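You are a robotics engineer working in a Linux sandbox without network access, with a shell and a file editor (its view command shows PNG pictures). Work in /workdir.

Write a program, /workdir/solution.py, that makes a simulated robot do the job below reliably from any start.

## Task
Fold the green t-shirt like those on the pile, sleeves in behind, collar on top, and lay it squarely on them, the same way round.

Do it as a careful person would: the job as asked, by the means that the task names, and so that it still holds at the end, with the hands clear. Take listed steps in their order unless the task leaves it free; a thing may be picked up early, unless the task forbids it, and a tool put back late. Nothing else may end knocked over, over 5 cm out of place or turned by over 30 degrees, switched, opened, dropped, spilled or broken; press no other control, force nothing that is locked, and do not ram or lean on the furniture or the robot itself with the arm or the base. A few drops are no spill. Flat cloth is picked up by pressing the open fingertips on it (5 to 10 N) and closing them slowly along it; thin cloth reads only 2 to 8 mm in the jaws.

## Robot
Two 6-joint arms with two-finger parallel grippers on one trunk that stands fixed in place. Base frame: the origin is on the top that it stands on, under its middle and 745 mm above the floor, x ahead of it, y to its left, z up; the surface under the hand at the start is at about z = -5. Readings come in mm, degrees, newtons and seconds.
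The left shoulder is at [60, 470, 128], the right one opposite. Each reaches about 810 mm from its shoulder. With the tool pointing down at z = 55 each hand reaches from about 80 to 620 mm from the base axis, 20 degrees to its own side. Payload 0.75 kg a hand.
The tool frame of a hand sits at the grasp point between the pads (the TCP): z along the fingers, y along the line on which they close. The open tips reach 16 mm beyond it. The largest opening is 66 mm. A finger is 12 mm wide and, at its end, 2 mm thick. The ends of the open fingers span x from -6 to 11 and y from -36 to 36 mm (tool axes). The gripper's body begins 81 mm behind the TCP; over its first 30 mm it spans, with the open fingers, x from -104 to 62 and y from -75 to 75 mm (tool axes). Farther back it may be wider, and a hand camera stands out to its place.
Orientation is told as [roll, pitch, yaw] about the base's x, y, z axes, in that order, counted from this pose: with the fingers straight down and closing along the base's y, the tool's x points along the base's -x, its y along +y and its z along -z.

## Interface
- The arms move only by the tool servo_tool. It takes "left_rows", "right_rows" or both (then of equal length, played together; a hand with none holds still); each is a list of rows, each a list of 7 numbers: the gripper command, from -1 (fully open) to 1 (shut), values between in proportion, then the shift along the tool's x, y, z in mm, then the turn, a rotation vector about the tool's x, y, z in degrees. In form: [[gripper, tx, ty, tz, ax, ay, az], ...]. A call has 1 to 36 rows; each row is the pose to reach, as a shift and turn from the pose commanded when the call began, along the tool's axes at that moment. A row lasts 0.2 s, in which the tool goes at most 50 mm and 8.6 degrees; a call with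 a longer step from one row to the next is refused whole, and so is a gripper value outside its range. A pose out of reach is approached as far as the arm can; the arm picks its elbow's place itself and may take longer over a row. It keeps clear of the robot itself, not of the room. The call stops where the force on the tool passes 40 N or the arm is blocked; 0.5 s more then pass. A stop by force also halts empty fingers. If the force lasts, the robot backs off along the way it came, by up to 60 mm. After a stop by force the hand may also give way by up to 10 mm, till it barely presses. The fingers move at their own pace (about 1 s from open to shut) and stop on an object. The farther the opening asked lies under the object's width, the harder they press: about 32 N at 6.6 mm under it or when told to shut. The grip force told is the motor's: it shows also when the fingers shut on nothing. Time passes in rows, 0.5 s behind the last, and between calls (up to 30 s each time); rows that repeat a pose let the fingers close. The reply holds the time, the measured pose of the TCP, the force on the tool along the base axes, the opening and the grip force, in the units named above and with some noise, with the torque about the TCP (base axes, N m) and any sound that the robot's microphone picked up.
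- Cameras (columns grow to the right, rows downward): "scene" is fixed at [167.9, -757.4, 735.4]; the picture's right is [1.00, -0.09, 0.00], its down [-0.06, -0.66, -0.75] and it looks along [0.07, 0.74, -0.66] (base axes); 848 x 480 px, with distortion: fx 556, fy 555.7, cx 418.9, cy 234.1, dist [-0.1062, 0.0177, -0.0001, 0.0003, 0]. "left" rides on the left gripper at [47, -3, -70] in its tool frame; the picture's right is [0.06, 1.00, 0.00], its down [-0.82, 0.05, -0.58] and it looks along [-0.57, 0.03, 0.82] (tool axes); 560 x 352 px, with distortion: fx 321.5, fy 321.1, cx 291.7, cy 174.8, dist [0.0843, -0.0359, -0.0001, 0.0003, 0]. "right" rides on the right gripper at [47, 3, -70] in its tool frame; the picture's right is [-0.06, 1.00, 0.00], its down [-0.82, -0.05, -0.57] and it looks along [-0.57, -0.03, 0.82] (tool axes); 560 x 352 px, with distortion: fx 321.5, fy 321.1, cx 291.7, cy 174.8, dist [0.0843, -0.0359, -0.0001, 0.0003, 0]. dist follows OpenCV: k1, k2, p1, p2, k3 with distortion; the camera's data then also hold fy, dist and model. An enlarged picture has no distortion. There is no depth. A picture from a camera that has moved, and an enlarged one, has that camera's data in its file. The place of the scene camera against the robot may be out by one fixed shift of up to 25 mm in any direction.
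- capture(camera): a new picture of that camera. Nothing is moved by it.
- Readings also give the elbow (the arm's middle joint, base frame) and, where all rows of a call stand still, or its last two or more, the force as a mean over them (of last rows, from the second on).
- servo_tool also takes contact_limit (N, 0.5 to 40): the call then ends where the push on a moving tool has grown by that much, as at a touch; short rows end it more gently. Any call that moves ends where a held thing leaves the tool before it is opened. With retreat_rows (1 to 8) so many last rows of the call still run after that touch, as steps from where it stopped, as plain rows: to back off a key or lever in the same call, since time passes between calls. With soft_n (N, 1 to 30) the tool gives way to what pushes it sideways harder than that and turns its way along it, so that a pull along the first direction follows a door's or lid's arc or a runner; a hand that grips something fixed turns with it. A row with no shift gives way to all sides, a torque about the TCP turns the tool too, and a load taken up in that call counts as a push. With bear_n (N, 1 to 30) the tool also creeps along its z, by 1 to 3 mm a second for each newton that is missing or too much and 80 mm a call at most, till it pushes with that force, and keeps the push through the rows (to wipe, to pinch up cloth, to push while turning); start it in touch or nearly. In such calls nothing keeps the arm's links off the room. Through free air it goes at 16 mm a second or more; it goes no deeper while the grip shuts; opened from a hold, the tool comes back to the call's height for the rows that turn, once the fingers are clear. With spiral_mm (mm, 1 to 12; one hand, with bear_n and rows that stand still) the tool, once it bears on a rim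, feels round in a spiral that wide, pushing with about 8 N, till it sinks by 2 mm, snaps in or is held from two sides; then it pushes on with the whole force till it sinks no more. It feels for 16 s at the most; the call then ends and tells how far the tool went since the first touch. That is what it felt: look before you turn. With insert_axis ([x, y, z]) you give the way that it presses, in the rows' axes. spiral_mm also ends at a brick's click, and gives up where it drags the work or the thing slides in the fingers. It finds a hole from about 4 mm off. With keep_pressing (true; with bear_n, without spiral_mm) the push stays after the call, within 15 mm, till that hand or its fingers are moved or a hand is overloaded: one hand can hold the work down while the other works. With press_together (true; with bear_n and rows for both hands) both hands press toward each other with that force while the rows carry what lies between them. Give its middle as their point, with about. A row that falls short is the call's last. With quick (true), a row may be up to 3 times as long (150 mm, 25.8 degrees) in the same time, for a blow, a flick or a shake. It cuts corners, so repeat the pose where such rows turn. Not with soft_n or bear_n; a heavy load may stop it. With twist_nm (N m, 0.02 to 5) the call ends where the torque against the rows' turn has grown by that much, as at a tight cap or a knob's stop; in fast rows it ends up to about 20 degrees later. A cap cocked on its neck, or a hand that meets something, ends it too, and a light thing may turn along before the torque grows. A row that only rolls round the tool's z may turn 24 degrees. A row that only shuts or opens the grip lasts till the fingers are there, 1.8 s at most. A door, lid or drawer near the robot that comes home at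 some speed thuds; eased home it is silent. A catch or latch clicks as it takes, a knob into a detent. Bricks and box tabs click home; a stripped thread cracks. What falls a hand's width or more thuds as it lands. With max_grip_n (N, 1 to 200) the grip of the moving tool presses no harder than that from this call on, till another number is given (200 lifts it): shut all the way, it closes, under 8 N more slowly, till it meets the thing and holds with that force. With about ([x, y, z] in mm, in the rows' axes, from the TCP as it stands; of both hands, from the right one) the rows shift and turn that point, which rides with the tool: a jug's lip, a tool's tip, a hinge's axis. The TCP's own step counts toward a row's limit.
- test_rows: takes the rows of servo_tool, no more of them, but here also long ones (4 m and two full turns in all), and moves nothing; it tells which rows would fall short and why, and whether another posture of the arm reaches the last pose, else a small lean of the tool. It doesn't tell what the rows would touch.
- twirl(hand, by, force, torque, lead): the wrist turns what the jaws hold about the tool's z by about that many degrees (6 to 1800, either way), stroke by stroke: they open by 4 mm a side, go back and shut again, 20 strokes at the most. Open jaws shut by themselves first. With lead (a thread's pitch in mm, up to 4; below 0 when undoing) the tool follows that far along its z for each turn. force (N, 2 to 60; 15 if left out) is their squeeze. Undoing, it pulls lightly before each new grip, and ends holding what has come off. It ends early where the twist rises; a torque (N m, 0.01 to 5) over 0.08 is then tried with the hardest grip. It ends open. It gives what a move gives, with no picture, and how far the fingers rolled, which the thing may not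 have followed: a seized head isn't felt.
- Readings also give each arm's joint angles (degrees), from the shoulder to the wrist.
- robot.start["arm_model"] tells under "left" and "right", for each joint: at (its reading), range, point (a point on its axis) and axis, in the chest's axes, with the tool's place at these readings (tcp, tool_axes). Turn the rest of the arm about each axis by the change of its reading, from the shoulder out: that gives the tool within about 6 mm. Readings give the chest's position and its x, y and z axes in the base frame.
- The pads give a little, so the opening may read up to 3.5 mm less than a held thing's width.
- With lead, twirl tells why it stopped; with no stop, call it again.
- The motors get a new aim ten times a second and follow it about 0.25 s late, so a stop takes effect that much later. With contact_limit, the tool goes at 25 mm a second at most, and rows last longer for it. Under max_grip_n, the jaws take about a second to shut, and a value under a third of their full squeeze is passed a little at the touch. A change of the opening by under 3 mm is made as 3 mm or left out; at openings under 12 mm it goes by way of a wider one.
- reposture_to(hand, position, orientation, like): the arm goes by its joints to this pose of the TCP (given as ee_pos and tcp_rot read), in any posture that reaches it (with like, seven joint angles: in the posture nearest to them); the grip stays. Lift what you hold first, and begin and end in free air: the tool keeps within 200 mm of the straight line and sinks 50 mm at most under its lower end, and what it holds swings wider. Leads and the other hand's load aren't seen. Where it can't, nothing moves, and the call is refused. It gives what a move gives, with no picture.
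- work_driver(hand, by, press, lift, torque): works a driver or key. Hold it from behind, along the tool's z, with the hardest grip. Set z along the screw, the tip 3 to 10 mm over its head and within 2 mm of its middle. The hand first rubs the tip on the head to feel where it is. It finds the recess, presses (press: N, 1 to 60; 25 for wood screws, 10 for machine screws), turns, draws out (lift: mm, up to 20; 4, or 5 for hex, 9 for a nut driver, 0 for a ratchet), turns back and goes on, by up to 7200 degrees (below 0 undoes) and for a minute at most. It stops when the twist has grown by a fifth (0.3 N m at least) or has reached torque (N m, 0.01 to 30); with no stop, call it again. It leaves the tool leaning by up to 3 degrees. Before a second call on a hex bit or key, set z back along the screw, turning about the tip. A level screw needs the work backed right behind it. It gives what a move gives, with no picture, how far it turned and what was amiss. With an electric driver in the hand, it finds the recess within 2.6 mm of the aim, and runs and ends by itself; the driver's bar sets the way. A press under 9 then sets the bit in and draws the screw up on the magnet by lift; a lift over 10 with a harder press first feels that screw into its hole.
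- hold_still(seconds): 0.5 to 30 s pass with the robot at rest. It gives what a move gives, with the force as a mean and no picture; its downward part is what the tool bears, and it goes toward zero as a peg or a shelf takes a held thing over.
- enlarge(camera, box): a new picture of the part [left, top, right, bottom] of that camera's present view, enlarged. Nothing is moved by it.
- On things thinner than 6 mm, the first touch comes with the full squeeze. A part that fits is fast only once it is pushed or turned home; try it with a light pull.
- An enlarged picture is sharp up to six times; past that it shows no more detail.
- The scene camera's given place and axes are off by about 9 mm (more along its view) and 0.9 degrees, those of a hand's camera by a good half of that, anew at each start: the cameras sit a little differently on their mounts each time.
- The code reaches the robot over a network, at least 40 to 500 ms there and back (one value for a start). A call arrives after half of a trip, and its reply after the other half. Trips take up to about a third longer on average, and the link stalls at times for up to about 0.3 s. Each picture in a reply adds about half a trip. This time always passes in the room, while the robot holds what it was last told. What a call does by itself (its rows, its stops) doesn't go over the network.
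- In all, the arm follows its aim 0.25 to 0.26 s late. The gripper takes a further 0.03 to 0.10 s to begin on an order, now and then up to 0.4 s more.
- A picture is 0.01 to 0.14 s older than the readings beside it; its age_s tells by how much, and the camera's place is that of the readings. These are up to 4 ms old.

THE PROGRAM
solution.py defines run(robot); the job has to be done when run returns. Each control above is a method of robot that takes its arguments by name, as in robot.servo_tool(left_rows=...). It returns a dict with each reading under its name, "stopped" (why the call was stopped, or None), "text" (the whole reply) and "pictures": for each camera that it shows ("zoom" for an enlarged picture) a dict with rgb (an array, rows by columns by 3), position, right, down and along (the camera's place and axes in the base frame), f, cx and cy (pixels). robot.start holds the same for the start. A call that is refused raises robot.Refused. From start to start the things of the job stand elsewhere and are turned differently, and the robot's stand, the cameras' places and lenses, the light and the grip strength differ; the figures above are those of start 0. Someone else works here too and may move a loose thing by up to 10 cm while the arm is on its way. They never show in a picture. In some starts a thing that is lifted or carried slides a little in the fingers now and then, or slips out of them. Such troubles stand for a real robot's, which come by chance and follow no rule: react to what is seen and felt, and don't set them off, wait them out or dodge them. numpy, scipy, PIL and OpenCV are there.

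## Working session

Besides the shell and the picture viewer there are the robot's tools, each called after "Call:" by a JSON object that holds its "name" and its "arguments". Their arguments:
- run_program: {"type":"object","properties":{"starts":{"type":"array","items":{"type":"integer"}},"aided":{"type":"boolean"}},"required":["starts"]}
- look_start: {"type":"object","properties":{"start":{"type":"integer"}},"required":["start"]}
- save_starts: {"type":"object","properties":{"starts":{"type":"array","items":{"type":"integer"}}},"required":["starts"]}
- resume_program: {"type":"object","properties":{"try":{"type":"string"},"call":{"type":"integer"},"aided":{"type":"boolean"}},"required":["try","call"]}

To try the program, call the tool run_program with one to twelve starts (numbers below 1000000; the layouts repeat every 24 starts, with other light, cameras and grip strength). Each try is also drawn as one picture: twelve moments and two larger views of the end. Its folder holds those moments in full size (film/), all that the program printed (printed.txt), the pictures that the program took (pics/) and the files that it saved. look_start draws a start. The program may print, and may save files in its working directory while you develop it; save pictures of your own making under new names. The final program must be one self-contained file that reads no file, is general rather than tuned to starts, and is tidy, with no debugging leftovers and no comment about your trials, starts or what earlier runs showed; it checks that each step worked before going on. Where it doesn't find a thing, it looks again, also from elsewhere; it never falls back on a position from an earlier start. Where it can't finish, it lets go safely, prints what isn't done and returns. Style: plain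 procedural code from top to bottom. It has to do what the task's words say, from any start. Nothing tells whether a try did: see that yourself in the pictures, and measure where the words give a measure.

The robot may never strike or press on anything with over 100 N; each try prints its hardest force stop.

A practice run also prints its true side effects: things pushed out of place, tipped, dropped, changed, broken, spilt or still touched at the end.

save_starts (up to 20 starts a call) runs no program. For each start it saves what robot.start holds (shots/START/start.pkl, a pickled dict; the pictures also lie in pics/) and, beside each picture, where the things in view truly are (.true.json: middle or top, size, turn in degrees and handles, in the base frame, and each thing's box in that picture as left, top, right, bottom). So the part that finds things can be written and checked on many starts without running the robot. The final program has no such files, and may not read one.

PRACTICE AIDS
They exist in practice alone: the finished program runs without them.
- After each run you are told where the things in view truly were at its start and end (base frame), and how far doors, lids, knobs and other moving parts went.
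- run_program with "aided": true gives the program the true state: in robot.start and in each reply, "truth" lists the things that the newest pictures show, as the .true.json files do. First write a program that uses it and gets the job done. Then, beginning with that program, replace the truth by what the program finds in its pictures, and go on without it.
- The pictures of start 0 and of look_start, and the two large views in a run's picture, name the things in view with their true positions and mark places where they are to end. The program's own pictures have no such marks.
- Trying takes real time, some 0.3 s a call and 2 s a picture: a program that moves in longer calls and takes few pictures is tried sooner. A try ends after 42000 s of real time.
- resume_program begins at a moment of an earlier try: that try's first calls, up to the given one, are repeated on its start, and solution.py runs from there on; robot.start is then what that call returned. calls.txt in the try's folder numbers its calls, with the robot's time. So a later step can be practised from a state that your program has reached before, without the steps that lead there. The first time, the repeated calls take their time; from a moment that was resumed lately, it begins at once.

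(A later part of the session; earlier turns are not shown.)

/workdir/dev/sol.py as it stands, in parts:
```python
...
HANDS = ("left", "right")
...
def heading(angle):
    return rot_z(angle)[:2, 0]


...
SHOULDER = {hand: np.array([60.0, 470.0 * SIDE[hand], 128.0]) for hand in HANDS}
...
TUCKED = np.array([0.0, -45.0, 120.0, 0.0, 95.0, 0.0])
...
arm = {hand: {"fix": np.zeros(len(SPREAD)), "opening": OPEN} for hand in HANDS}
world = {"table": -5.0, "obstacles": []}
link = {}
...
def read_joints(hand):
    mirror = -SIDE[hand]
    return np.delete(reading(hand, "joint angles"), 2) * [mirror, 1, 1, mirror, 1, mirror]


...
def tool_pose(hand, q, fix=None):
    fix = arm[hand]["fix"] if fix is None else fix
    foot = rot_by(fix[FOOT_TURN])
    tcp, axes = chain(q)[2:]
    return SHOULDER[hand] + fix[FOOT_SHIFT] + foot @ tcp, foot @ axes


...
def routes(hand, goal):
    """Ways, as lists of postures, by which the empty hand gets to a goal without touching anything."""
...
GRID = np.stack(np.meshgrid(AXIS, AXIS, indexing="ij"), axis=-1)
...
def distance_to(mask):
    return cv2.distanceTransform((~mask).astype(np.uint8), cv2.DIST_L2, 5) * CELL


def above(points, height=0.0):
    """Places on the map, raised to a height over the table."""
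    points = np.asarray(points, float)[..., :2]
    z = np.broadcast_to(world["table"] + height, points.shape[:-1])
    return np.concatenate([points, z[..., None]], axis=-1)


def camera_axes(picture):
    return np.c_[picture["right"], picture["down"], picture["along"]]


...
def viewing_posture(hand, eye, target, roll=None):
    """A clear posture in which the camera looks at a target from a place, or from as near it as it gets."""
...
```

```bash
cd /workdir && cat src/a_head.py src/b_arm.py src/c_move.py
```

```text
"""Spread out the crumpled green t-shirt, fold it like those on the pile and lay it on them.

Lengths are in mm and angles in degrees. Places are in the base frame.
"""
import itertools

import cv2
import numpy as np
from scipy import ndimage
from scipy.optimize import least_squares
from scipy.spatial import cKDTree
from scipy.spatial.transform import Rotation

HANDS = ("left", "right")
SIDE = {"left": 1.0, "right": -1.0}
OTHER = {"left": "right", "right": "left"}


class Trouble(Exception):
    """A step could not be done."""


# ---------------------------------------------------------------- geometry

def rot_z(angle):
    c, s = np.cos(np.radians(angle)), np.sin(np.radians(angle))
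    return np.array([[c, -s, 0], [s, c, 0], [0, 0, 1.0]])


def rot_y(angle):
    c, s = np.cos(np.radians(angle)), np.sin(np.radians(angle))
    return np.array([[c, 0, s], [0, 1.0, 0], [-s, 0, c]])


def rot_by(vector):
    return cv2.Rodrigues(np.radians(np.asarray(vector, float)))[0]


def turn_of(matrix):
    return Rotation.from_matrix(matrix).as_rotvec(degrees=True)


def norm(v):
    return np.linalg.norm(v, axis=-1)


def unit(v):
    return np.asarray(v, float) / max(norm(v), 1e-9)


def bearing(v):
    return np.degrees(np.arctan2(v[1], v[0]))


def heading(angle):
    return rot_z(angle)[:2, 0]


def wrap(angle):
    return (angle + 180) % 360 - 180


# ---------------------------------------------------------------- arm model

SHOULDER = {hand: np.array([60.0, 470.0 * SIDE[hand], 128.0]) for hand in HANDS}
UPPER_ARM, ELBOW_BEND, FOREARM, TOOL_LENGTH = 305.94, 11.31, 300.0, 199.7
JOINT_RANGE = np.array([[-168, 168], [-98, 66], [24, 168], [-165, 165], [12, 119], [-166, 166]], float)
DOWN = np.diag([-1.0, 1.0, -1.0])
TUCKED = np.array([0.0, -45.0, 120.0, 0.0, 95.0, 0.0])
OPEN, SHUT = 66.0, 0.0
# Balls (x, y, z, radius) that cover the hand, in tool axes, and the robot's mast.
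HAND_BALLS = np.array([[0, 0, -150, 34], [-88, 0, -122, 36], [41, 0, -95, 24], [0, 52, -92, 32], [0, -52, -92, 32],
                       [0, 36, -50, 29], [0, -36, -50, 29], [2, 33, 0, 12], [2, -33, 0, 12]], float)
MAST_BALLS = np.array([[0, 0, 32, 54], [-170, 0, 630, 35], [-110, 0, 675, 75]]
                      + [[4 - 164 * t, 0, 90 + 490 * t, 23] for t in np.linspace(0, 1, 24)])
# What is calibrated for each arm, and how far off each figure is likely to be.
JOINTS, LENS_TURN, LENS_SHIFT, FOOT_TURN, FOOT_SHIFT, FOCUS = (
    slice(0, 6), slice(6, 9), slice(9, 12), slice(12, 15), slice(15, 18), 18)
SPREAD = np.array([1, .2, .4, 2.5, 2, 2.2, .3, .3, .3, 5, 5, 5, .2, .2, .01, 2, 2, 2, .004])

arm = {hand: {"fix": np.zeros(len(SPREAD)), "opening": OPEN} for hand in HANDS}
world = {"table": -5.0, "obstacles": []}
link = {}


def reading(hand, name):
    return np.array(link["reply"][f"{hand}_{name}"], float)


def read_joints(hand):
    mirror = -SIDE[hand]
    return np.delete(reading(hand, "joint angles"), 2) * [mirror, 1, 1, mirror, 1, mirror]


def true_joints(hand):
    return read_joints(hand) + arm[hand]["fix"][JOINTS]


def chain(q):
    """Elbow, wrist, TCP and tool axes of an ideal arm, from its shoulder."""
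    swing = rot_z(q[0])
    elbow = (swing @ rot_y(q[1] + ELBOW_BEND))[:, 2] * UPPER_ARM
    forearm = swing @ rot_y(q[1] + q[2])
    wrist = elbow + forearm[:, 2] * FOREARM
    axes = forearm @ rot_z(q[3]) @ rot_y(q[4]) @ rot_z(q[5])
    return elbow, wrist, wrist + axes[:, 2] * TOOL_LENGTH, axes


def tool_pose(hand, q, fix=None):
    fix = arm[hand]["fix"] if fix is None else fix
    foot = rot_by(fix[FOOT_TURN])
    tcp, axes = chain(q)[2:]
    return SHOULDER[hand] + fix[FOOT_SHIFT] + foot @ tcp, foot @ axes


def solve(hand, tcp, axes):
    """The joint angles that put the tool at a pose, or None."""
    fix = arm[hand]["fix"]
    foot = rot_by(fix[FOOT_TURN])
    axes = foot.T @ axes
    wrist = foot.T @ (tcp - SHOULDER[hand] - fix[FOOT_SHIFT]) - axes[:, 2] * TOOL_LENGTH
    cos = (wrist @ wrist - UPPER_ARM ** 2 - FOREARM ** 2) / (2 * UPPER_ARM * FOREARM)
    if abs(cos) > 1:
        return None
    bend = np.arccos(cos)
    lift = np.arccos(wrist[2] / norm(wrist)) - np.arctan2(FOREARM * np.sin(bend), UPPER_ARM + FOREARM * cos)
    q = [bearing(wrist), np.degrees(lift) - ELBOW_BEND, np.degrees(bend) + ELBOW_BEND]
    rest = (rot_z(q[0]) @ rot_y(q[1] + q[2])).T @ axes
    q = np.array(q + [bearing(rest[:, 2]), np.degrees(np.arccos(np.clip(rest[2, 2], -1, 1))),
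                      bearing([-rest[2, 0], rest[2, 1]])])
    return q if np.all((q >= JOINT_RANGE[:, 0]) & (q <= JOINT_RANGE[:, 1])) else None


def arm_balls(hand, q):
    """Balls that cover an arm: two for its foot, six for the upper arm, seven for the forearm, then the hand."""
    elbow, wrist, tcp, axes = chain(q)
    t = np.linspace(0, 1, 7)[:, None]
    middles = np.vstack([[0, 0, -100], [-148, 0, -85], elbow * t[:-1], elbow + (wrist - elbow) * t,
                         tcp + HAND_BALLS[:, :3] @ axes.T])
    radii = np.r_[117, 76, 55, 35, 35, 35, 35, 45, 55, 45, 32, 32, 38, 38, 36, HAND_BALLS[:, 3]]
    return np.c_[middles + SHOULDER[hand], radii]


def gap(a, b):
    return (norm(a[:, None, :3] - b[None, :, :3]) - a[:, None, 3] - b[None, :, 3]).min()


def clearance(hand, q, other=None):
    """The least distance from the arm to the mast, its own foot, the room and the other arm."""
    balls = arm_balls(hand, q)
    moving = balls[4:]
    height = moving[:, 2] - world["table"]
    gaps = [gap(moving, MAST_BALLS), gap(balls[14:], balls[:6]), (height - moving[:, 3])[:-4].min()]
    if other is not None:
        gaps.append(gap(moving, arm_balls(OTHER[hand], other)))
    for distance, top in world["obstacles"]:
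        gaps.append((np.hypot(at(distance, moving), np.maximum(height - top, 0)) - moving[:, 3]).min())
    return min(gaps)


# ---------------------------------------------------------------- moving

def settle_aim(hand):
    """Give the arm an absolute aim where it stands, from which later rows count."""
    q = true_joints(hand)
    tcp, axes = chain(read_joints(hand))[2:]
    try:
        link["reply"] = link["robot"].reposture_to(
            hand=hand, position=(tcp + SHOULDER[hand]).tolist(), like=reading(hand, "joint angles").tolist(),
            orientation=Rotation.from_matrix(axes @ DOWN).as_euler("xyz", degrees=True).tolist())
    except link["robot"].Refused:
        log("sync refused")  #DBG
        return
    arm[hand].update(aim=(tcp, axes), q=q, unsure=False)
    log_reply("sync", [hand])  #DBG


def rows_for(hand, path):
    origin, frame = arm[hand]["aim"]
    rows = []
    for q, opening in path:
        tcp, axes = chain(q - arm[hand]["fix"][JOINTS])[2:]
        rows.append(np.r_[1 - 2 * opening / OPEN, frame.T @ (tcp - origin), turn_of(frame.T @ axes)].tolist())
    return rows


def drive(paths, **options):
    """Play rows of (joint angles, opening) for one or both hands. True if all of them were reached."""
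    count = max(len(path) for path in paths.values())
    paths = {hand: path + [path[-1]] * (count - len(path)) for hand, path in paths.items()}
    for first in range(0, count, 36):
        parts = {hand: path[first:first + 36] for hand, path in paths.items()}
        rows = {f"{hand}_rows": rows_for(hand, part) for hand, part in parts.items()}
        reply = link["reply"] = link["robot"].servo_tool(**rows, **options)
        reached = not reply["stopped"] and "out of reach" not in reply["text"]
        for hand, part in parts.items():
            q = part[-1][0] if reached else true_joints(hand)
            arm[hand].update(aim=chain(q - arm[hand]["fix"][JOINTS])[2:], q=q, opening=part[-1][1],
                             unsure=arm[hand]["unsure"] or not reached)
        log_reply("drive", list(paths))  #DBG
        if not reached:
            return False
    return True


def in_reach(paths):
    """Ask the robot whether it could follow rows, without moving."""
    count = max(len(path) for path in paths.values())
    picks = np.unique(np.linspace(0, count - 1, 36).round().astype(int))
    rows = {f"{hand}_rows": rows_for(hand, [path[min(i, len(path) - 1)] for i in picks]) for hand, path in paths.items()}
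    try:
        text = link["robot"].test_rows(**rows)["text"]
    except link["robot"].Refused:
        return False
    if "fall short" in text: log("   test:", text[text.find("("):])  #DBG
    return "fall short" not in text


def joint_steps(begin, end, pace=1.0):
    """Postures from one to another, so close together that each makes a row."""
    for count in itertools.count(max(1, int(np.abs(end - begin).max() / (10 * pace)))):
        steps = np.linspace(begin, end, count + 1)
        poses = [chain(q)[2:] for q in steps]
        if all(norm(a[0] - b[0]) < 42 * pace and norm(turn_of(a[1].T @ b[1])) < 7.5 * pace
               for a, b in zip(poses, poses[1:])):
            return list(steps[1:])


def routes(hand, goal):
    """Ways, as lists of postures, by which the empty hand gets to a goal without touching anything."""
    begin, other = arm[hand]["q"], arm[OTHER[hand]]["q"]
    margin = min(20, clearance(hand, begin, other) - 2, max(clearance(hand, goal, other), 6) - 2)
    lowest = min(world["table"] + 120, *(tool_pose(hand, q)[0][2] - 5 for q in (begin, goal)))

    def drawn_in(q, share):
        return np.r_[q[0], (q + (TUCKED - q) * share)[1:5], q[5]]

    for leave, arrive in ((0, 0), (.3, 0), (0, .3), (.3, .3), (.6, 0), (0, .6), (.6, .6), (1, .3), (.3, 1), (1, 1)):
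        stops = [begin, drawn_in(begin, leave), drawn_in(goal, arrive), goal]
        legs = [(a, b) for a, b in zip(stops, stops[1:]) if norm(a - b) > 0]
        if all(clearance(hand, q, other) > margin and tool_pose(hand, q)[0][2] > lowest
               for a, b in legs for q in np.linspace(a, b, 2 + int(np.abs(b - a).max() / 3))):
            yield [q for a, b in legs for q in joint_steps(a, b, pace=2.0) + [b]] + [goal]


def go_to(hand, goal, opening=OPEN, make_room=True):
    """Move an empty hand through free air. True if it got there."""
    if arm[hand]["unsure"]:
        settle_aim(hand)
    for way in routes(hand, goal):
        path = {hand: [(q, opening) for q in way]}
        if in_reach(path):
            return drive(path, quick=True)
    other = OTHER[hand]
    return make_room and arm[other]["opening"] > SHUT and tuck(other) and go_to(hand, goal, opening, False)


def tuck(hand):
    """Draw an arm in over its own foot, out of the other's way and view."""
    q = arm[hand]["q"]
    goal = np.r_[np.clip(q[0], -110, 110), TUCKED[1:5], q[5]]
    return norm(goal - q) < 5 or go_to(hand, goal, make_room=False)
```

```bash
cd /workdir && cat src/d_cam.py src/e_survey.py dev/dbg.py dev/e3.py dev/build.sh dev/sub.py dev/mont.py
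```

```text
# ---------------------------------------------------------------- cameras

CELL, EXTENT = 2.0, 900.0
AXIS = np.arange(-EXTENT, EXTENT, CELL, dtype=np.float32)
GRID = np.stack(np.meshgrid(AXIS, AXIS, indexing="ij"), axis=-1)


def at(grid, points):
    """The values of a map of the table at some places."""
    index = np.clip(np.rint((np.asarray(points)[..., :2] + EXTENT) / CELL).astype(int), 0, len(AXIS) - 1)
    return grid[index[..., 0], index[..., 1]]


def distance_to(mask):
    return cv2.distanceTransform((~mask).astype(np.uint8), cv2.DIST_L2, 5) * CELL


def above(points, height=0.0):
    """Places on the map, raised to a height over the table."""
    points = np.asarray(points, float)[..., :2]
    z = np.broadcast_to(world["table"] + height, points.shape[:-1])
    return np.concatenate([points, z[..., None]], axis=-1)


def camera_axes(picture):
    return np.c_[picture["right"], picture["down"], picture["along"]]


def camera_pose(picture, fix=None):
    """Where the hand's camera truly was for a picture."""
    hand, q = picture["hand"], picture["joints"]
    fix = arm[hand]["fix"] if fix is None else fix
    read_tcp, read_axes = chain(q)[2:]
    tcp, axes = tool_pose(hand, q + fix[JOINTS], fix)
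    change = axes @ read_axes.T
    place = tcp + change @ (picture["position"] - SHOULDER[hand] - read_tcp) + axes @ fix[LENS_SHIFT]
    return place, change @ camera_axes(picture) @ rot_by(fix[LENS_TURN])


def project(picture, points, fix=None):
    """Pixels (column, row) at which points show; far outside the picture for those out of view."""
    fix = arm[picture["hand"]]["fix"] if fix is None else fix
    place, axes = camera_pose(picture, fix)
    local = (points - place) @ axes
    flat = local[..., :2] / np.maximum(local[..., 2:], 1.0)
    r2 = np.minimum((flat ** 2).sum(axis=-1, keepdims=True), 1.5)
    flat = flat * (1 + picture["dist"][0] * r2 + picture["dist"][1] * r2 ** 2) * (1 + fix[FOCUS])
    return flat * [picture["f"], picture["fy"]] + [picture["cx"], picture["cy"]]


def back_project(picture, pixels, height):
    """Where the rays through some pixels meet a level over the table."""
    lens = np.array([[picture["f"], 0, picture["cx"]], [0, picture["fy"], picture["cy"]], [0, 0, 1]])
    flat = cv2.undistortPoints(np.asarray(pixels, float)[None], lens, np.asarray(picture["dist"]))[:, 0]
    place, axes = camera_pose(picture)
    rays = np.c_[flat, np.ones(len(flat))] @ axes.T
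    return place + rays * (world["table"] + height - place[2]) / rays[:, 2:]


def sample(image, pixels):
    return cv2.remap(image, pixels.astype(np.float32), None, cv2.INTER_LINEAR)


def take_picture(hand):
    picture = dict(link["robot"].capture(camera=hand)["pictures"][hand], hand=hand, joints=read_joints(hand))
    picture["robot"] = np.vstack([MAST_BALLS, arm_balls(hand, true_joints(hand))[:11],
                                  arm_balls(OTHER[hand], true_joints(OTHER[hand]))])
    log_picture(picture)  #DBG
    return picture


def viewing_posture(hand, eye, target, roll=None):
    """A clear posture in which the camera looks at a target from a place, or from as near it as it gets."""
    offset, mount = arm[hand]["mount"]
    home = SHOULDER[hand] + np.r_[unit((target - SHOULDER[hand])[:2]) * 300, 250]
    for share in np.linspace(0, 0.8, 9):
        place = eye + (home - eye) * share
        along = unit(target - place)
        found = []
        for turn in range(0, 360, 15):
            right = unit(np.cross(np.r_[heading(turn), 0], along))
            axes = np.c_[right, np.cross(along, right), along] @ mount.T
            q = solve(hand, place - axes @ offset, axes)
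            if q is not None and q[4] > 25 and abs(q[3]) < 100 and clearance(hand, q) > 30:
                cost = norm(q - arm[hand]["q"]) if roll is None else abs(q[5] - roll)
                found.append((cost, q))
        if found:
            return min(found, key=lambda item: item[0])[1]
    return None


def look_from(hand, eye, target, roll=None):
    """A list with the picture from that place, or an empty one if the hand cannot get there."""
    q = viewing_posture(hand, eye, target, roll)
    return [take_picture(hand)] if q is not None and go_to(hand, q) else []


def greenness(rgb):
    soft = cv2.GaussianBlur(rgb.astype(np.float32), (0, 0), 0.8) + 8
    return np.log(soft[..., 1] / np.maximum(soft[..., 0], soft[..., 2]))


def find_eggs(picture):
    """Pixels of the three eggs of the print (orange, white, blue), or None."""
    rgb = picture["rgb"]
    green = greenness(rgb)
    if (green > 0.12).sum() < 300:
        return None
    red = cv2.GaussianBlur(rgb[..., 0].astype(np.float32), (0, 0), 0.8)
    cloth = np.percentile(red[green > 0.12], 40)
    for contrast in (1.6, 1.4, 1.9):
        light = (red > cloth * contrast + 8).astype(np.uint8)
        count, labels, stats, middles = cv2.connectedComponentsWithStats(light)
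        outside = cv2.dilate(light, np.ones((3, 3))) == 0
        ovals = []
        for i in np.flatnonzero((stats[:, 4] > 60) & (stats[:, 4] < 9000)):
            blob = labels == i
            ring = (cv2.dilate(blob.astype(np.uint8), np.ones((7, 7))) > 0) & outside
            ellipse = 4 * np.pi * np.sqrt(abs(np.linalg.det(np.cov(np.argwhere(blob).T))))
            cut = blob[[0, -1]].any() or blob[:, [0, -1]].any()
            if not cut and ring.any() and (green[ring] > 0.05).mean() > 0.93 and stats[i, 4] > 0.975 * ellipse:
                colour = rgb[blob].mean(axis=0)
                ovals.append((stats[i, 4], colour[2] / colour[0], middles[i]))
        ovals = sorted(ovals, key=lambda oval: -oval[0])[:3]
        if len(ovals) == 3 and ovals[2][0] > 0.5 * ovals[0][0]:
            eggs = np.array([oval[2] for oval in sorted(ovals, key=lambda oval: oval[1])])
            span = norm(eggs[0] - eggs[2])
            if norm(eggs[0] + eggs[2] - 2 * eggs[1]) < 0.25 * span and 1.4 < span / np.sqrt(ovals[1][0]) < 3.6:
                return eggs
    return None


# ---------------------------------------------------------------- survey and calibration

EGG_HEIGHT = 35.5  # of the print on the pile, over the table


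def wake_up(robot):
    link.update(robot=robot, reply=robot.start)
    world["obstacles"] = [(distance_to(np.abs(GRID[..., 0]) > 460), 2000), (np.zeros(GRID.shape[:2]), 150)]
    for hand in HANDS:
        picture = robot.start["pictures"][hand]
        tcp, axes = tool_pose(hand, read_joints(hand))
        arm[hand]["mount"] = axes.T @ (picture["position"] - tcp), axes.T @ camera_axes(picture)
        arm[hand].update(aim=chain(read_joints(hand))[2:], q=read_joints(hand), unsure=True)
    for hand in HANDS:
        tuck(hand)


def look_around():
    """Pictures of the table all round the robot's middle."""
    pictures = []
    for hand in HANDS:
        for swing in (10, 40, 70, 100, 130, 160):
            out = heading(-SIDE[hand] * swing)
            foot = SHOULDER[hand][:2]
            reach = 330 if 60 < swing < 120 else 470
            pictures += look_from(hand, above(foot + 260 * out, 540), above(foot + reach * out), 160)
        tuck(hand)
    return pictures


def calibrate(near):
    """Find the errors of both arms and their cameras from many views of the print on the pile."""
    pictures = []
    for hand in HANDS:
        toward = bearing(SHOULDER[hand] - near)
        for swing, slant, distance, roll in ((0, 10, 450, 160), (50, 35, 300, 130), (-50, 35, 420, 90),
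                                             (0, 35, 260, 40), (20, 25, 400, 0), (70, 30, 380, -50),
                                             (-60, 30, 280, -90), (0, 40, 450, -130), (120, 15, 300, -160)):
            eye = near + distance * (rot_z(toward + swing) @ rot_y(slant))[:, 2]
            pictures += look_from(hand, eye, near, roll)
        tuck(hand)
    views = [(picture, eggs) for picture in pictures for eggs in [find_eggs(picture)] if eggs is not None]
    return pictures, fit_arms(views)


def fit_arms(views):
    size = len(SPREAD)

    def misfit(x):
        fix = dict(zip(HANDS, x[:2 * size].reshape(2, size) * SPREAD))
        errors = [project(picture, x[2 * size:].reshape(3, 3), fix[picture["hand"]]) - eggs for picture, eggs in views]
        errors = np.ravel(errors) / 0.25
        return np.r_[errors / (1 + (errors / 3) ** 2) ** 0.25, x[:2 * size]]

    eggs = np.median([back_project(picture, eggs, EGG_HEIGHT) for picture, eggs in views], axis=0)
    fit = least_squares(misfit, np.r_[np.zeros(2 * size), eggs.ravel()], max_nfev=60)
    errors = np.abs(fit.fun[:-2 * size]).reshape(len(views), -1).mean(axis=1)
    log("calib", [p["hand"][0] for p, _ in views], errors, fit.x, fit.nfev)  #DBG
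    for hand, fix in zip(HANDS, fit.x[:2 * size].reshape(2, size) * SPREAD):
        arm[hand]["q"] = arm[hand]["q"] + (fix - arm[hand]["fix"])[JOINTS]
        arm[hand]["fix"] = fix
    eggs = fit.x[2 * size:].reshape(3, 3)
    world["table"] = eggs[:, 2].mean() - EGG_HEIGHT
    return eggs


import os, pickle, time, copy
np.set_printoptions(precision=1, suppress=True, linewidth=200)
IN_RUN = "_start" in os.getcwd() or "/runs/" in os.getcwd()
START = int("".join(itertools.takewhile(str.isdigit, os.getcwd().split("start")[-1]))) if IN_RUN else -1
DBG = {"n": 0, "t": time.time(), "calls": 0}
def log(*a):
    if IN_RUN:
        with open("log.txt", "a") as f: print(*a, file=f)
    else: print(*a)
def truth(name="green t-shirt"):
    ts = [x for x in DBG.get("truth") or [] if x["name"] == name]
    return max(ts, key=lambda x: x["centre"][2]) if ts else None
def log_reply(tag, hands):
    r = link["reply"]; now = time.time()
    import sys
    tag = sys._getframe(2).f_code.co_name
    extra = [l for l in r["text"].split("\n") if not l.startswith(("time_s", "left_", "right_", "chest", "left joints", "right joints"))]
    for h in hands:
        p = tool_pose(h, arm[h]["q"])[0]; m = tool_pose(h, true_joints(h))[0]
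        log(f"  #{DBG['calls']} {tag} t={r['time_s']:.1f} {h[0]} {p} err {m-p} F {r[h+'_wrist_force']} w {r[h+'_width']} g {r[h+'_gripper_force']} real {now-DBG['t']:.0f}")
        with open("joints.txt", "a") as f: print(DBG["calls"], tag, h, *np.round(np.r_[arm[h]["q"], true_joints(h)], 2), file=f)
    if extra: log("   >>", extra)
    DBG["t"] = now
def log_picture(p):
    DBG["n"] += 1; p["id"] = DBG["n"]; p["truth"] = DBG.get("truth")
    pickle.dump(p, open(f"p{DBG['n']:03d}.pkl", "wb"))
def save_state(name, **extra):
    if not IN_RUN: return
    def slim(v):
        if isinstance(v, dict): return v["id"] if "rgb" in v and "id" in v else {k: slim(x) for k, x in v.items()}
        if isinstance(v, list): return [slim(x) for x in v]
        return v
    import gzip
    pickle.dump(dict(arm=arm, world=world, calls=DBG["calls"], time=link["reply"]["time_s"], truth=DBG.get("truth"), **slim(extra)), gzip.open(f"state_{DBG['calls']:03d}_{name}.pkz", "wb", 1))
    log(f"STATE {name} call {DBG['calls']} t={link['reply']['time_s']} pic {DBG['n']} {time.strftime('%H:%M:%S')}", {k: v for k, v in (truth() or {}).items() if k in ("own_corners", "neck", "lies_open", "top_z")})
class Spy:
    def __init__(self, robot): self._r = robot; DBG["truth"] = robot.start.get("truth")
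    def __getattr__(self, k):
        v = getattr(self._r, k)
        if k in ("start", "Refused"): return v
        def f(**kw):
            DBG["calls"] += 1
            r = v(**kw)
            if r.get("truth"): DBG["truth"] = r["truth"]
            return r
        return f


def run(robot):
    robot=Spy(robot)
    wake_up(robot)
    pictures=look_around()
    seen=[back_project(p,e,EGG_HEIGHT)[1] for p in pictures for e in [find_eggs(p)] if e is not None]
    log("seen",seen)
    cal,eggs=calibrate(np.median(seen,axis=0))
    log("eggs",eggs,world["table"],truth("folded green t-shirt"))
    DBG["truth"]=robot.start["truth"]
    c=np.array(truth()["centre"]); hand="left" if c[1]>0 else "right"
    heap=[]
    for d in ((0,0),(90,0),(0,90),(-90,0),(0,-90)):
        heap+=look_from(hand,above(c[:2]+d,330),above(c,20))
    save_state("survey",around=pictures,cal=cal,heap=heap,eggs=eggs)
#!/bin/bash
# usage: build.sh [experiment file] ; with 'final' strips debugging
cd /workdir
if [ "$1" = final ]; then cat src/*.py | grep -v '#DBG' > solution.py
else cat src/a_*.py dev/dbg.py $(ls src/*.py | grep -v src/a_) $1 > solution.py; fi
cat src/a_*.py dev/dbg.py $(ls src/*.py | grep -v src/a_) > dev/sol.py
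python3 -m py_compile solution.py; date
def sub(f,a,b):
    f='/workdir/'+f; s=open(f).read(); assert s.count(a)==1,(f,a,s.count(a)); open(f,'w').write(s.replace(a,b))
def setfn(f,name,text):
    import re
    f='/workdir/'+f; s=open(f).read(); m=re.search(r'^def '+name+r'\(.*?(?=^\S|\Z)',s,re.S|re.M); assert m,(f,name)
    open(f,'w').write(s[:m.start()]+(text.strip('\n')+'\n\n\n' if text.strip() else '')+s[m.end():])
import sys, cv2, numpy as np
def mont(ims, cols, w=None, labels=None):
    out=[]
    w = w or max(i.shape[1] for i in ims)
    for k,i in enumerate(ims):
        if i.ndim==2: i=cv2.cvtColor(i,cv2.COLOR_GRAY2BGR)
        i=cv2.resize(i,(w,int(i.shape[0]*w/i.shape[1])),interpolation=cv2.INTER_AREA if w<i.shape[1] else cv2.INTER_CUBIC)
        if labels: cv2.putText(i,labels[k],(4,14),0,0.45,(0,0,255),1)
        out.append(i)
    while len(out)%cols: out.append(np.zeros_like(out[0]))
    rows=[]
    for r in range(0,len(out),cols):
        h=max(i.shape[0] for i in out[r:r+cols])
        rows.append(np.hstack([np.pad(i,((0,h-i.shape[0]),(0,0),(0,0))) for i in out[r:r+cols]]))
    return np.vstack(rows)
if __name__=="__main__":
    cols=int(sys.argv[1]); w=int(sys.argv[2]); fs=sys.argv[3:]
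    cv2.imwrite('/workdir/v/m.png',mont([cv2.imread(f) for f in fs],cols,w,[f.replace('runs/','').replace('pics/','').replace('.png','').replace('.jpg','') for f in fs]))
```

```bash
cd /workdir && for s in 23 16 9 13 3; do echo "== $s"; grep -E "seen|calib|eggs|STATE|sync refused" runs/009_start$s/log.txt | cut -c1-420; grep -c "test:" runs/009_start$s/log.txt; done; grep "test:" runs/009_start3/log.txt | cut -c1-330 | head -8; head -30 runs/009_start3/log.txt | cut -c1-200
```

```text
== 23
seen [array([ -82.2, -238.4,   30.5]), array([ -92.5, -238.8,   30.5])]
calib ['l', 'r', 'r', 'r', 'r', 'r', 'r', 'r', 'r', 'r'] [0.2 1.2 2.5 1.5 0.7 0.9 0.3 0.3 0.7 0.4] [   0.2   -0.2   -0.2   -0.8    0.3   -0.4   -0.1    0.1   -0.     0.2    0.2   -0.5   -0.2    0.     0.     0.     0.1    0.2   -0.2    0.2   -1.1    1.4    1.3    0.4   -0.1    1.2    0.7    0.4
eggs [[-123.5 -222.9   19.4]
STATE survey call 195 t=82.5 pic 27 23:34:32 {'top_z': 56.0, 'own_corners': [[-66.0, 151.0, -6.0], [-5.0, 153.0, -8.0], [-9.0, 80.0, -8.0], [1.0, 272.0, -8.0]], 'lies_open': 0.22, 'neck': [46.0, 161.0, -7.0]}
100
== 16
seen [array([ -19.2, -201.2,   30.5]), array([ -29.3, -190.5,   30.5])]
calib ['l', 'l', 'r', 'r', 'r', 'r', 'r', 'r', 'r', 'r', 'r'] [0.1 0.2 0.3 0.3 0.3 0.8 0.3 0.5 0.6 0.4 0.2] [   0.3   -0.2   -0.5   -1.1   -0.8   -1.2    0.1    0.2   -0.1    0.2    0.5   -0.3   -0.3    0.1    0.    -0.    -0.2    0.2   -0.1   -0.3   -0.8    0.    -0.6    0.3    1.6   -0.7   -0.2    0.2
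eggs [[ -33.  -182.    37.2]
STATE survey call 306 t=97.3 pic 24 23:35:22 {'top_z': 64.0, 'own_corners': [[-1.0, 155.0, 2.0], [53.0, 185.0, 1.0], [82.0, 117.0, 0.0], [3.0, 293.0, 1.0]], 'lies_open': 0.22, 'neck': [94.0, 215.0, 1.0]}
220
== 9
seen [array([  70.2, -190.9,   30.5]), array([  67.9, -206.8,   30.5])]
calib ['l', 'l', 'l', 'l', 'l', 'r', 'r', 'r', 'r', 'r', 'r', 'r', 'r', 'r'] [0.2 0.1 0.3 0.3 0.3 0.9 0.4 0.6 0.5 0.4 0.8 0.3 0.1 0.3] [  -0.2    0.2    0.5    0.    -0.1   -1.2   -0.2    0.4    0.    -0.1    0.8   -0.1    0.1   -0.    -0.     0.1   -0.5    0.1   -0.2    1.2   -0.4    1.    -1.7   -0.1   -0.4   -0.6    0.7    0.4
eggs [[ 101.  -169.7   34.6]
STATE survey call 272 t=93.6 pic 26 23:35:02 {'top_z': 62.0, 'own_corners': [[44.0, 222.0, 1.0], [104.0, 234.0, -1.0], [112.0, 161.0, -1.0], [90.0, 352.0, -1.0]], 'lies_open': 0.22, 'neck': [153.0, 250.0, -1.0]}
180
== 13
seen [array([  81.8, -204.4,   30.5]), array([  63.7, -194.5,   30.5])]
calib ['l', 'l', 'l', 'l', 'l', 'l', 'r', 'r', 'r', 'r', 'r', 'r', 'r', 'r', 'r'] [0.2 0.1 0.3 0.3 0.3 0.2 1.8 1.5 0.8 0.9 0.8 0.5 1.  1.3 0.9] [  -0.2    0.6    0.5    0.5    0.4   -1.6   -0.4    0.2   -0.2   -1.1    0.9   -0.5    0.6   -0.1   -0.    -0.2   -0.6   -0.3   -0.1   -1.    -0.7    1.    -0.5    1.5    0.6    1.6   -2.5   -1.4
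eggs [[  78.8 -201.6   29.7]
STATE survey call 255 t=119.2 pic 27 23:35:14 {'top_z': 56.0, 'own_corners': [[121.0, 27.0, -5.0], [177.0, 52.0, -7.0], [201.0, -17.0, -7.0], [137.0, 165.0, -7.0]], 'lies_open': 0.22, 'neck': [221.0, 79.0, -7.0]}
160
== 3
seen []
100
   test: (row 13: joint 6 at its end (1 is at the shoulder); short by 1.0 mm and 12.0 degrees; another posture of the arm reaches the last pose)
   test: (row 13: joint 6 at its end (1 is at the shoulder); short by 1.0 mm and 12.0 degrees; another posture of the arm reaches the last pose)
   test: (row 13: joint 6 at its end (1 is at the shoulder); short by 2.0 mm and 14.0 degrees; another posture of the arm reaches the last pose)
   test: (row 13: joint 6 at its end (1 is at the shoulder); short by 2.0 mm and 14.0 degrees; another posture of the arm reaches the last pose)
   test: (row 13: joint 6 at its end (1 is at the shoulder); short by 1.0 mm and 12.0 degrees; another posture of the arm reaches the last pose)
   test: (row 13: joint 6 at its end (1 is at the shoulder); short by 2.0 mm and 16.0 degrees; another posture of the arm reaches the last pose)
   test: (row 13: joint 6 at its end (1 is at the shoulder); short by 2.0 mm and 16.0 degrees; another posture of the arm reaches the last pose)
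   test: (row 13: joint 6 at its end (1 is at the shoulder); short by 2.0 mm and 14.0 degrees; another posture of the arm reaches the last pose)
  #1 go_to t=0.8 l [394.8 471.8 201.8] err [ 0.5 -0.3 -2.3] F [-0.3, -0.4, 0.8] w 65.9 g 0.0 real 1
  #3 go_to t=2.6 l [214.7 470.8 263.5] err [-0.7 -0.2 -2. ] F [1.2, -1.4, 1.5] w 65.9 g 0.0 real 1
  #4 go_to t=3.5 r [ 260.5 -387.1  347. ] err [ 0.5 -0.1 -0.4] F [1.1, -0.2, 3.1] w 65.9 g 0.1 real 1
  #6 go_to t=5.1 r [ 203.2 -411.3  263.5] err [ 0.5  0.1 -1.4] F [2.4, -0.4, 3.2] w 65.9 g 0.0 real 1
   test: (row 13: joint 6 at its end (1 is at the shoulder); short by 1.0 mm and 12.0 degrees; another posture of the arm reaches the last pose)
   test: (row 13: joint 6 at its end (1 is at the shoulder); short by 1.0 mm and 12.0 degrees; another posture of the arm reaches the last pose)
   test: (row 13: joint 6 at its end (1 is at the shoulder); short by 2.0 mm and 14.0 degrees; another posture of the arm reaches the last pose)
   test: (row 13: joint 6 at its end (1 is at the shoulder); short by 2.0 mm and 14.0 degrees; another posture of the arm reaches the last pose)
   test: (row 13: joint 6 at its end (1 is at the shoulder); short by 1.0 mm and 12.0 degrees; another posture of the arm reaches the last pose)
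   test: (row 13: joint 6 at its end (1 is at the shoulder); short by 2.0 mm and 16.0 degrees; another posture of the arm reaches the last pose)
   test: (row 13: joint 6 at its end (1 is at the shoulder); short by 2.0 mm and 16.0 degrees; another posture of the arm reaches the last pose)
   test: (row 13: joint 6 at its end (1 is at the shoulder); short by 2.0 mm and 14.0 degrees; another posture of the arm reaches the last pose)
   test: (row 13: joint 6 at its end (1 is at the shoulder); short by 3.0 mm and 20.0 degrees; another posture of the arm reaches the last pose)
   test: (row 13: joint 6 at its end (1 is at the shoulder); short by 3.0 mm and 20.0 degrees; another posture of the arm reaches the last pose)
   test: (row 13: joint 6 at its end (1 is at the shoulder); short by 1.0 mm and 12.0 degrees; another posture of the arm reaches the last pose)
   test: (row 13: joint 6 at its end (1 is at the shoulder); short by 1.0 mm and 12.0 degrees; another posture of the arm reaches the last pose)
   test: (row 13: joint 6 at its end (1 is at the shoulder); short by 2.0 mm and 14.0 degrees; another posture of the arm reaches the last pose)
   test: (row 13: joint 6 at its end (1 is at the shoulder); short by 2.0 mm and 14.0 degrees; another posture of the arm reaches the last pose)
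   test: (row 13: joint 6 at its end (1 is at the shoulder); short by 1.0 mm and 12.0 degrees; another posture of the arm reaches the last pose)
   test: (row 13: joint 6 at its end (1 is at the shoulder); short by 2.0 mm and 16.0 degrees; another posture of the arm reaches the last pose)
   test: (row 13: joint 6 at its end (1 is at the shoulder); short by 2.0 mm and 16.0 degrees; another posture of the arm reaches the last pose)
   test: (row 13: joint 6 at its end (1 is at the shoulder); short by 2.0 mm and 14.0 degrees; another posture of the arm reaches the last pose)
   test: (row 13: joint 6 at its end (1 is at the shoulder); short by 3.0 mm and 20.0 degrees; another posture of the arm reaches the last pose)
   test: (row 13: joint 6 at its end (1 is at the shoulder); short by 3.0 mm and 20.0 degrees; another posture of the arm reaches the last pose)
   test: (row 13: joint 6 at its end (1 is at the shoulder); short by 4.0 mm and 27.0 degrees; another posture of the arm reaches the last pose)
   test: (row 13: joint 6 at its end (1 is at the shoulder); short by 4.0 mm and 27.0 degrees; another posture of the arm reaches the last pose)
   test: (row 13: joint 6 at its end (1 is at the shoulder); short by 3.0 mm and 31.0 degrees; another posture of the arm reaches the last pose)
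   test: (row 13: joint 6 at its end (1 is at the shoulder); short by 3.0 mm and 31.0 degrees; another posture of the arm reaches the last pose)
   test: (row 13: joint 6 at its end (1 is at the shoulder); short by 4.0 mm and 27.0 degrees; another posture of the arm reaches the last pose)
   test: (row 13: joint 6 at its end (1 is at the shoulder); short by 4.0 mm and 34.0 degrees; another posture of the arm reaches the last pose)
```

```bash
cd /workdir && for s in 23 16 9 13 3 12; do echo "== $s"; grep "test:" runs/009_start$s/log.txt | sed -E 's/row [0-9]+: //; s/short by.*//' | sort | uniq -c | sort -rn | head -5; done; python3 -c "
import pickle
for s in (3,0,12):
    d=pickle.load(open(f'shots/{s}/start.pkl','rb'))
    m=d['arm_model']
    for h in ('left','right'):
        print(s,h,[(j['at'],j['range']) for j in m[h]['joints']] if 'joints' in m[h] else m[h])
" | cut -c1-600
```

```text
== 23
    100    test: (joint 6 at its end (1 is at the shoulder); 
== 16
    220    test: (joint 6 at its end (1 is at the shoulder); 
== 9
    150    test: (joint 6 at its end (1 is at the shoulder); 
     26    test: (the arm is stretched; 
      4    test: (the arm would meet the robot's body; 
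== 13
    150    test: (joint 6 at its end (1 is at the shoulder); 
      6    test: (the arm is stretched; 
      4    test: (the arm would meet the robot's body; 
== 3
    100    test: (joint 6 at its end (1 is at the shoulder); 
== 12
    100    test: (joint 6 at its end (1 is at the shoulder); 
3 left {'at': [-0.29, -3.73, 0.0, 99.39, 0.04, 85.51, -0.39], 'range': [[-175.0, 175.0], [-104.0, 70.0], [0.0, 0.0], [2.0, 178.0], [-175.0, 175.0], [-105.0, 126.0], [-175.0, 175.0]], 'point': [[60.0, 470.0, -48.0], [60.0, 470.0, 0.0], [60.0, 470.0, 0.0], [99.9, 470.2, 303.3], [298.9, 471.2, 283.5], [398.4, 471.7, 273.7], [396.3, 471.6, 168.9]], 'axis': [[0.0, 0.0, -1.0], [-0.0051, 1.0, 0.0], [0.0, 0.0, 0.0], [-0.0051, 1.0, 0.0], [-0.9951, -0.005, 0.0987], [-0.0051, 1.0, -0.0007], [0.0206, 0.0008, 0.9998]], 'slides': [False, False, False, False, False, False, False], 'tcp': [394.4, 471.5, 74.0]
3 right {'at': [22.33, -21.7, 0.0, 88.58, -0.03, 114.24, 22.2], 'range': [[-175.0, 175.0], [-104.0, 70.0], [0.0, 0.0], [2.0, 178.0], [-175.0, 175.0], [-105.0, 126.0], [-175.0, 175.0]], 'point': [[60.0, -470.0, -48.0], [60.0, -470.0, 0.0], [60.0, -470.0, 0.0], [8.6, -491.1, 300.8], [178.7, -421.2, 379.3], [263.8, -386.3, 418.6], [261.9, -387.1, 313.9]], 'axis': [[0.0, 0.0, 1.0], [-0.3799, 0.925, 0.0], [0.0, 0.0, 0.0], [-0.3799, 0.925, 0.0], [0.8507, 0.3494, 0.3926], [-0.3797, 0.9251, -0.0006], [-0.0179, -0.008, -0.9998]], 'slides': [False, False, False, False, False, False, False], 'tcp': [260.
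0 left {'at': [-0.65, -16.09, 0.0, 100.61, -0.14, 96.62, -0.75], 'range': [[-175.0, 175.0], [-104.0, 70.0], [0.0, 0.0], [2.0, 178.0], [-175.0, 175.0], [-105.0, 126.0], [-175.0, 175.0]], 'point': [[60.0, 470.0, -48.0], [60.0, 470.0, 0.0], [60.0, 470.0, 0.0], [34.1, 469.7, 304.8], [233.2, 472.0, 323.9], [332.7, 473.1, 333.4], [330.6, 473.3, 228.7]], 'axis': [[0.0, 0.0, -1.0], [-0.0113, 0.9999, 0.0], [0.0, 0.0, 0.0], [-0.0113, 0.9999, 0.0], [-0.9954, -0.0113, -0.0954], [-0.0116, 0.9999, 0.0025], [0.02, -0.0023, 0.9998]], 'slides': [False, False, False, False, False, False, False], 'tcp': [328.8, 
0 right {'at': [-0.15, -3.72, 0.0, 99.36, 0.1, 85.54, -0.37], 'range': [[-175.0, 175.0], [-104.0, 70.0], [0.0, 0.0], [2.0, 178.0], [-175.0, 175.0], [-105.0, 126.0], [-175.0, 175.0]], 'point': [[60.0, -470.0, -48.0], [60.0, -470.0, 0.0], [60.0, -470.0, 0.0], [100.0, -470.1, 303.3], [299.0, -470.6, 283.6], [398.5, -470.9, 273.8], [396.4, -470.7, 169.0]], 'axis': [[0.0, 0.0, 1.0], [0.0027, 1.0, 0.0], [0.0, 0.0, 0.0], [0.0027, 1.0, 0.0], [0.9951, -0.0026, -0.0983], [0.0028, 1.0, 0.0017], [-0.0207, 0.0018, -0.9998]], 'slides': [False, False, False, False, False, False, False], 'tcp': [394.5, -470.5
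12 left {'at': [-0.02, -3.76, 0.0, 99.5, -0.11, 85.48, -0.36], 'range': [[-175.0, 175.0], [-104.0, 70.0], [0.0, 0.0], [2.0, 178.0], [-175.0, 175.0], [-105.0, 126.0], [-175.0, 175.0]], 'point': [[60.0, 470.0, -48.0], [60.0, 470.0, 0.0], [60.0, 470.0, 0.0], [99.7, 470.0, 303.3], [298.7, 470.1, 283.3], [398.2, 470.1, 273.3], [396.0, 470.3, 168.6]], 'axis': [[0.0, 0.0, -1.0], [-0.0003, 1.0, 0.0], [0.0, 0.0, 0.0], [-0.0003, 1.0, 0.0], [-0.995, -0.0003, 0.0999], [-0.0001, 1.0, 0.002], [0.0211, -0.002, 0.9998]], 'slides': [False, False, False, False, False, False, False], 'tcp': [394.1, 470.5, 73.6],
12 right {'at': [9.33, -7.23, 0.0, 79.71, 0.01, 108.75, 9.16], 'range': [[-175.0, 175.0], [-104.0, 70.0], [0.0, 0.0], [2.0, 178.0], [-175.0, 175.0], [-105.0, 126.0], [-175.0, 175.0]], 'point': [[60.0, -470.0, -48.0], [60.0, -470.0, 0.0], [60.0, -470.0, 0.0], [81.0, -466.5, 305.1], [269.2, -435.6, 365.4], [363.3, -420.1, 395.5], [361.1, -420.5, 290.7]], 'axis': [[0.0, 0.0, 1.0], [-0.1622, 0.9868, 0.0], [0.0, 0.0, 0.0], [-0.1622, 0.9868, 0.0], [0.941, 0.1546, 0.3011], [-0.1622, 0.9868, 0.0002], [-0.0212, -0.0032, -0.9998]], 'slides': [False, False, False, False, False, False, False], 'tcp': [359
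```

```bash
cd /workdir && cat > /tmp/t.py <<'E'
import sys; sys.path.insert(0,'/workdir/dev')
from sol import *
import pickle
d=pickle.load(open('shots/3/start.pkl','rb'))
link.update(reply=d)
world["obstacles"] = [(distance_to(np.abs(GRID[..., 0]) > 460), 2000), (np.zeros(GRID.shape[:2]), 150)]
for hand in HANDS:
    picture = d["pictures"][hand]
    tcp, axes = tool_pose(hand, read_joints(hand))
    arm[hand]["mount"] = axes.T @ (picture["position"] - tcp), axes.T @ camera_axes(picture)
    q=read_joints(hand)
    arm[hand].update(q=np.r_[q[0],TUCKED[1:5],q[5]])
hand='left'
out=heading(-10); foot=SHOULDER[hand][:2]
q=viewing_posture(hand, above(foot + 260 * out, 540), above(foot + 470 * out), 160)
print(q)
for w in routes(hand,q):
    for i,x in enumerate(w): print(i+1,x)
    break
E
python3 /tmp/t.py; grep -v "test:" runs/009_start23/log.txt | head -8 | cut -c1-150; head -8 runs/009_start23/joints.txt; grep -n -m3 -B2 "test:" runs/009_start23/log.txt | cut -c1-200; grep -v "test:" runs/009_start3/log.txt | sed -n 5,9p| cut -c1-150; sed -n 5,9p runs/009_start3/joints.txt
```

```text
[-19.8 -35.4  92.9  15.3  68.3 163.2]
1 [ -1.2 -44.3 117.9   1.2  92.9  12.9]
2 [ -2.8 -43.5 115.8   2.4  90.9  25.4]
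3 [ -4.3 -42.8 113.8   3.5  88.8  38. ]
4 [ -5.9 -42.1 111.7   4.7  86.8  50.5]
5 [ -7.4 -41.3 109.6   5.9  84.7  63. ]
6 [ -9.  -40.6 107.5   7.1  82.7  75.5]
7 [-10.5 -39.8 105.4   8.3  80.6  88.1]
8 [-12.1 -39.1 103.3   9.4  78.6 100.6]
9 [-13.6 -38.4 101.3  10.6  76.5 113.1]
10 [-15.2 -37.6  99.2  11.8  74.4 125.6]
11 [-16.7 -36.9  97.1  13.   72.4 138.2]
12 [-18.3 -36.2  95.   14.2  70.3 150.7]
13 [-19.8 -35.4  92.9  15.3  68.3 163.2]
14 [-19.8 -35.4  92.9  15.3  68.3 163.2]
15 [-19.8 -35.4  92.9  15.3  68.3 163.2]
  #1 go_to t=0.8 l [313.5 463.7 267.6] err [ 0.2 -0.  -0.4] F [-0.3, 0.3, 1.1] w 66.0 g 0.1 real 1
  #3 go_to t=2.2 l [214.7 465.9 263.5] err [ 0.3  1.4 -1.2] F [2.3, -1.5, 3.5] w 66.0 g 0.0 real 1
  #4 go_to t=3.0 r [286.6   7.2 216.1] err [-0.   0.7 -8.3] F [-1.8, -3.6, 0.5] w 66.0 g 0.0 real 1
  #6 go_to t=5.4 r [ 126.4 -330.2  263.5] err [-0.2  3.1 -3.3] F [-0.4, 3.5, 3.4] w 66.0 g 0.0 real 2
  #108 go_to t=16.8 l [-212.2  370.9  457.4] err [-2.9 -4.9 -6. ] F [3.5, 3.3, -7.9] w 66.0 g 0.1 real 31
  #111 go_to t=18.9 l [  7.1 324.6 263.5] err [1.5 1.1 0.3] F [-2.1, -1.4, 3.8] w 66.0 g 0.0 real 3
  #113 go_to t=21.9 r [ 347.4 -418.5  456. ] err [ 0.2 -1.  -6.8] F [-2.1, 0.8, -6.0] w 66.0 g 0.0 real 2
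  #116 go_to t=23.5 r [ 283.1 -281.7  456. ] err [ 6.9 -5.3 -6. ] F [0.3, -1.5, -1.1] w 66.0 g 0.1 real 2
1 go_to left -1.5 -18.9 102.0 0.1 98.0 -1.4 -1.5 -18.8 102.0 0.1 98.0 -1.4
3 go_to left -1.5 -45.0 120.0 0.0 95.0 -1.4 -1.1 -44.6 120.0 0.1 95.2 -1.1
4 go_to right 64.6 49.2 13.6 0.0 118.6 64.1 64.6 50.1 13.6 0.1 118.8 64.1
6 go_to right 64.6 -45.0 120.0 0.0 95.0 64.1 65.4 -44.3 120.3 -0.2 94.5 64.7
108 go_to left -134.42 -6.54 59.63 -45.71 118.95 -75.48 -134.2 -5.9 60.3 -45.4 118.7 -75.2
111 go_to left -110.0 -45.0 120.0 0.0 95.0 -75.48 -109.6 -45.0 119.9 0.0 95.5 -74.9
113 go_to right -7.19 -33.58 91.79 27.15 72.8 139.14 -7.8 -33.4 92.5 27.7 73.5 138.2
116 go_to right 22.81 -33.58 91.79 27.15 72.8 139.14 20.3 -32.9 92.1 28.6 73.8 137.6
3-  #4 go_to t=3.0 r [286.6   7.2 216.1] err [-0.   0.7 -8.3] F [-1.8, -3.6, 0.5] w 66.0 g 0.0 real 1
4-  #6 go_to t=5.4 r [ 126.4 -330.2  263.5] err [-0.2  3.1 -3.3] F [-0.4, 3.5, 3.4] w 66.0 g 0.0 real 2
5:   test: (row 13: joint 6 at its end (1 is at the shoulder); short by 1.0 mm and 12.0 degrees; another posture of the arm reaches the last pose)
6:   test: (row 13: joint 6 at its end (1 is at the shoulder); short by 1.0 mm and 12.0 degrees; another posture of the arm reaches the last pose)
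7:   test: (row 13: joint 6 at its end (1 is at the shoulder); short by 2.0 mm and 14.0 degrees; another posture of the arm reaches the last pose)
  #108 go_to t=25.9 l [-212.2  371.1  456.9] err [-0.2 -4.5 -4.9] F [2.3, 1.2, -3.3] w 65.9 g 0.1 real 37
  #111 go_to t=28.3 l [  7.1 324.6 263.5] err [-1.3  1.   0.3] F [-0.3, -2.9, 3.1] w 65.9 g 0.0 real 3
  #113 go_to t=31.7 r [ 347.  -418.8  455.6] err [ 0.1  1.1 -9. ] F [-1.9, 1.5, -4.6] w 65.9 g 0.0 real 3
  #116 go_to t=33.6 r [ 282.9 -282.1  455.6] err [ 1.4 -0.3 -9.3] F [-2.6, -2.2, -4.0] w 65.9 g 0.1 real 3
  #119 go_to t=35.8 r [ 152.3 -214.6  450.3] err [ 2.2 -1.4 -7.4] F [-0.9, -2.6, -5.7] w 65.9 g 0.0 real 3
108 go_to left -134.44 -6.64 59.88 -45.68 118.85 -75.31 -133.9 -6.4 60.7 -45.4 118.8 -74.7
111 go_to left -110.0 -45.0 120.0 0.0 95.0 -75.31 -110.6 -44.6 119.7 0.0 95.6 -75.3
113 go_to right -7.23 -33.66 91.89 27.11 72.83 139.25 -7.0 -33.8 93.3 27.1 72.8 138.7
116 go_to right 22.77 -33.66 91.89 27.11 72.83 139.25 23.0 -33.7 93.2 26.5 72.7 139.4
119 go_to right 54.84 -28.87 82.31 21.02 89.19 147.31 54.0 -29.0 83.6 21.4 89.4 146.6
```

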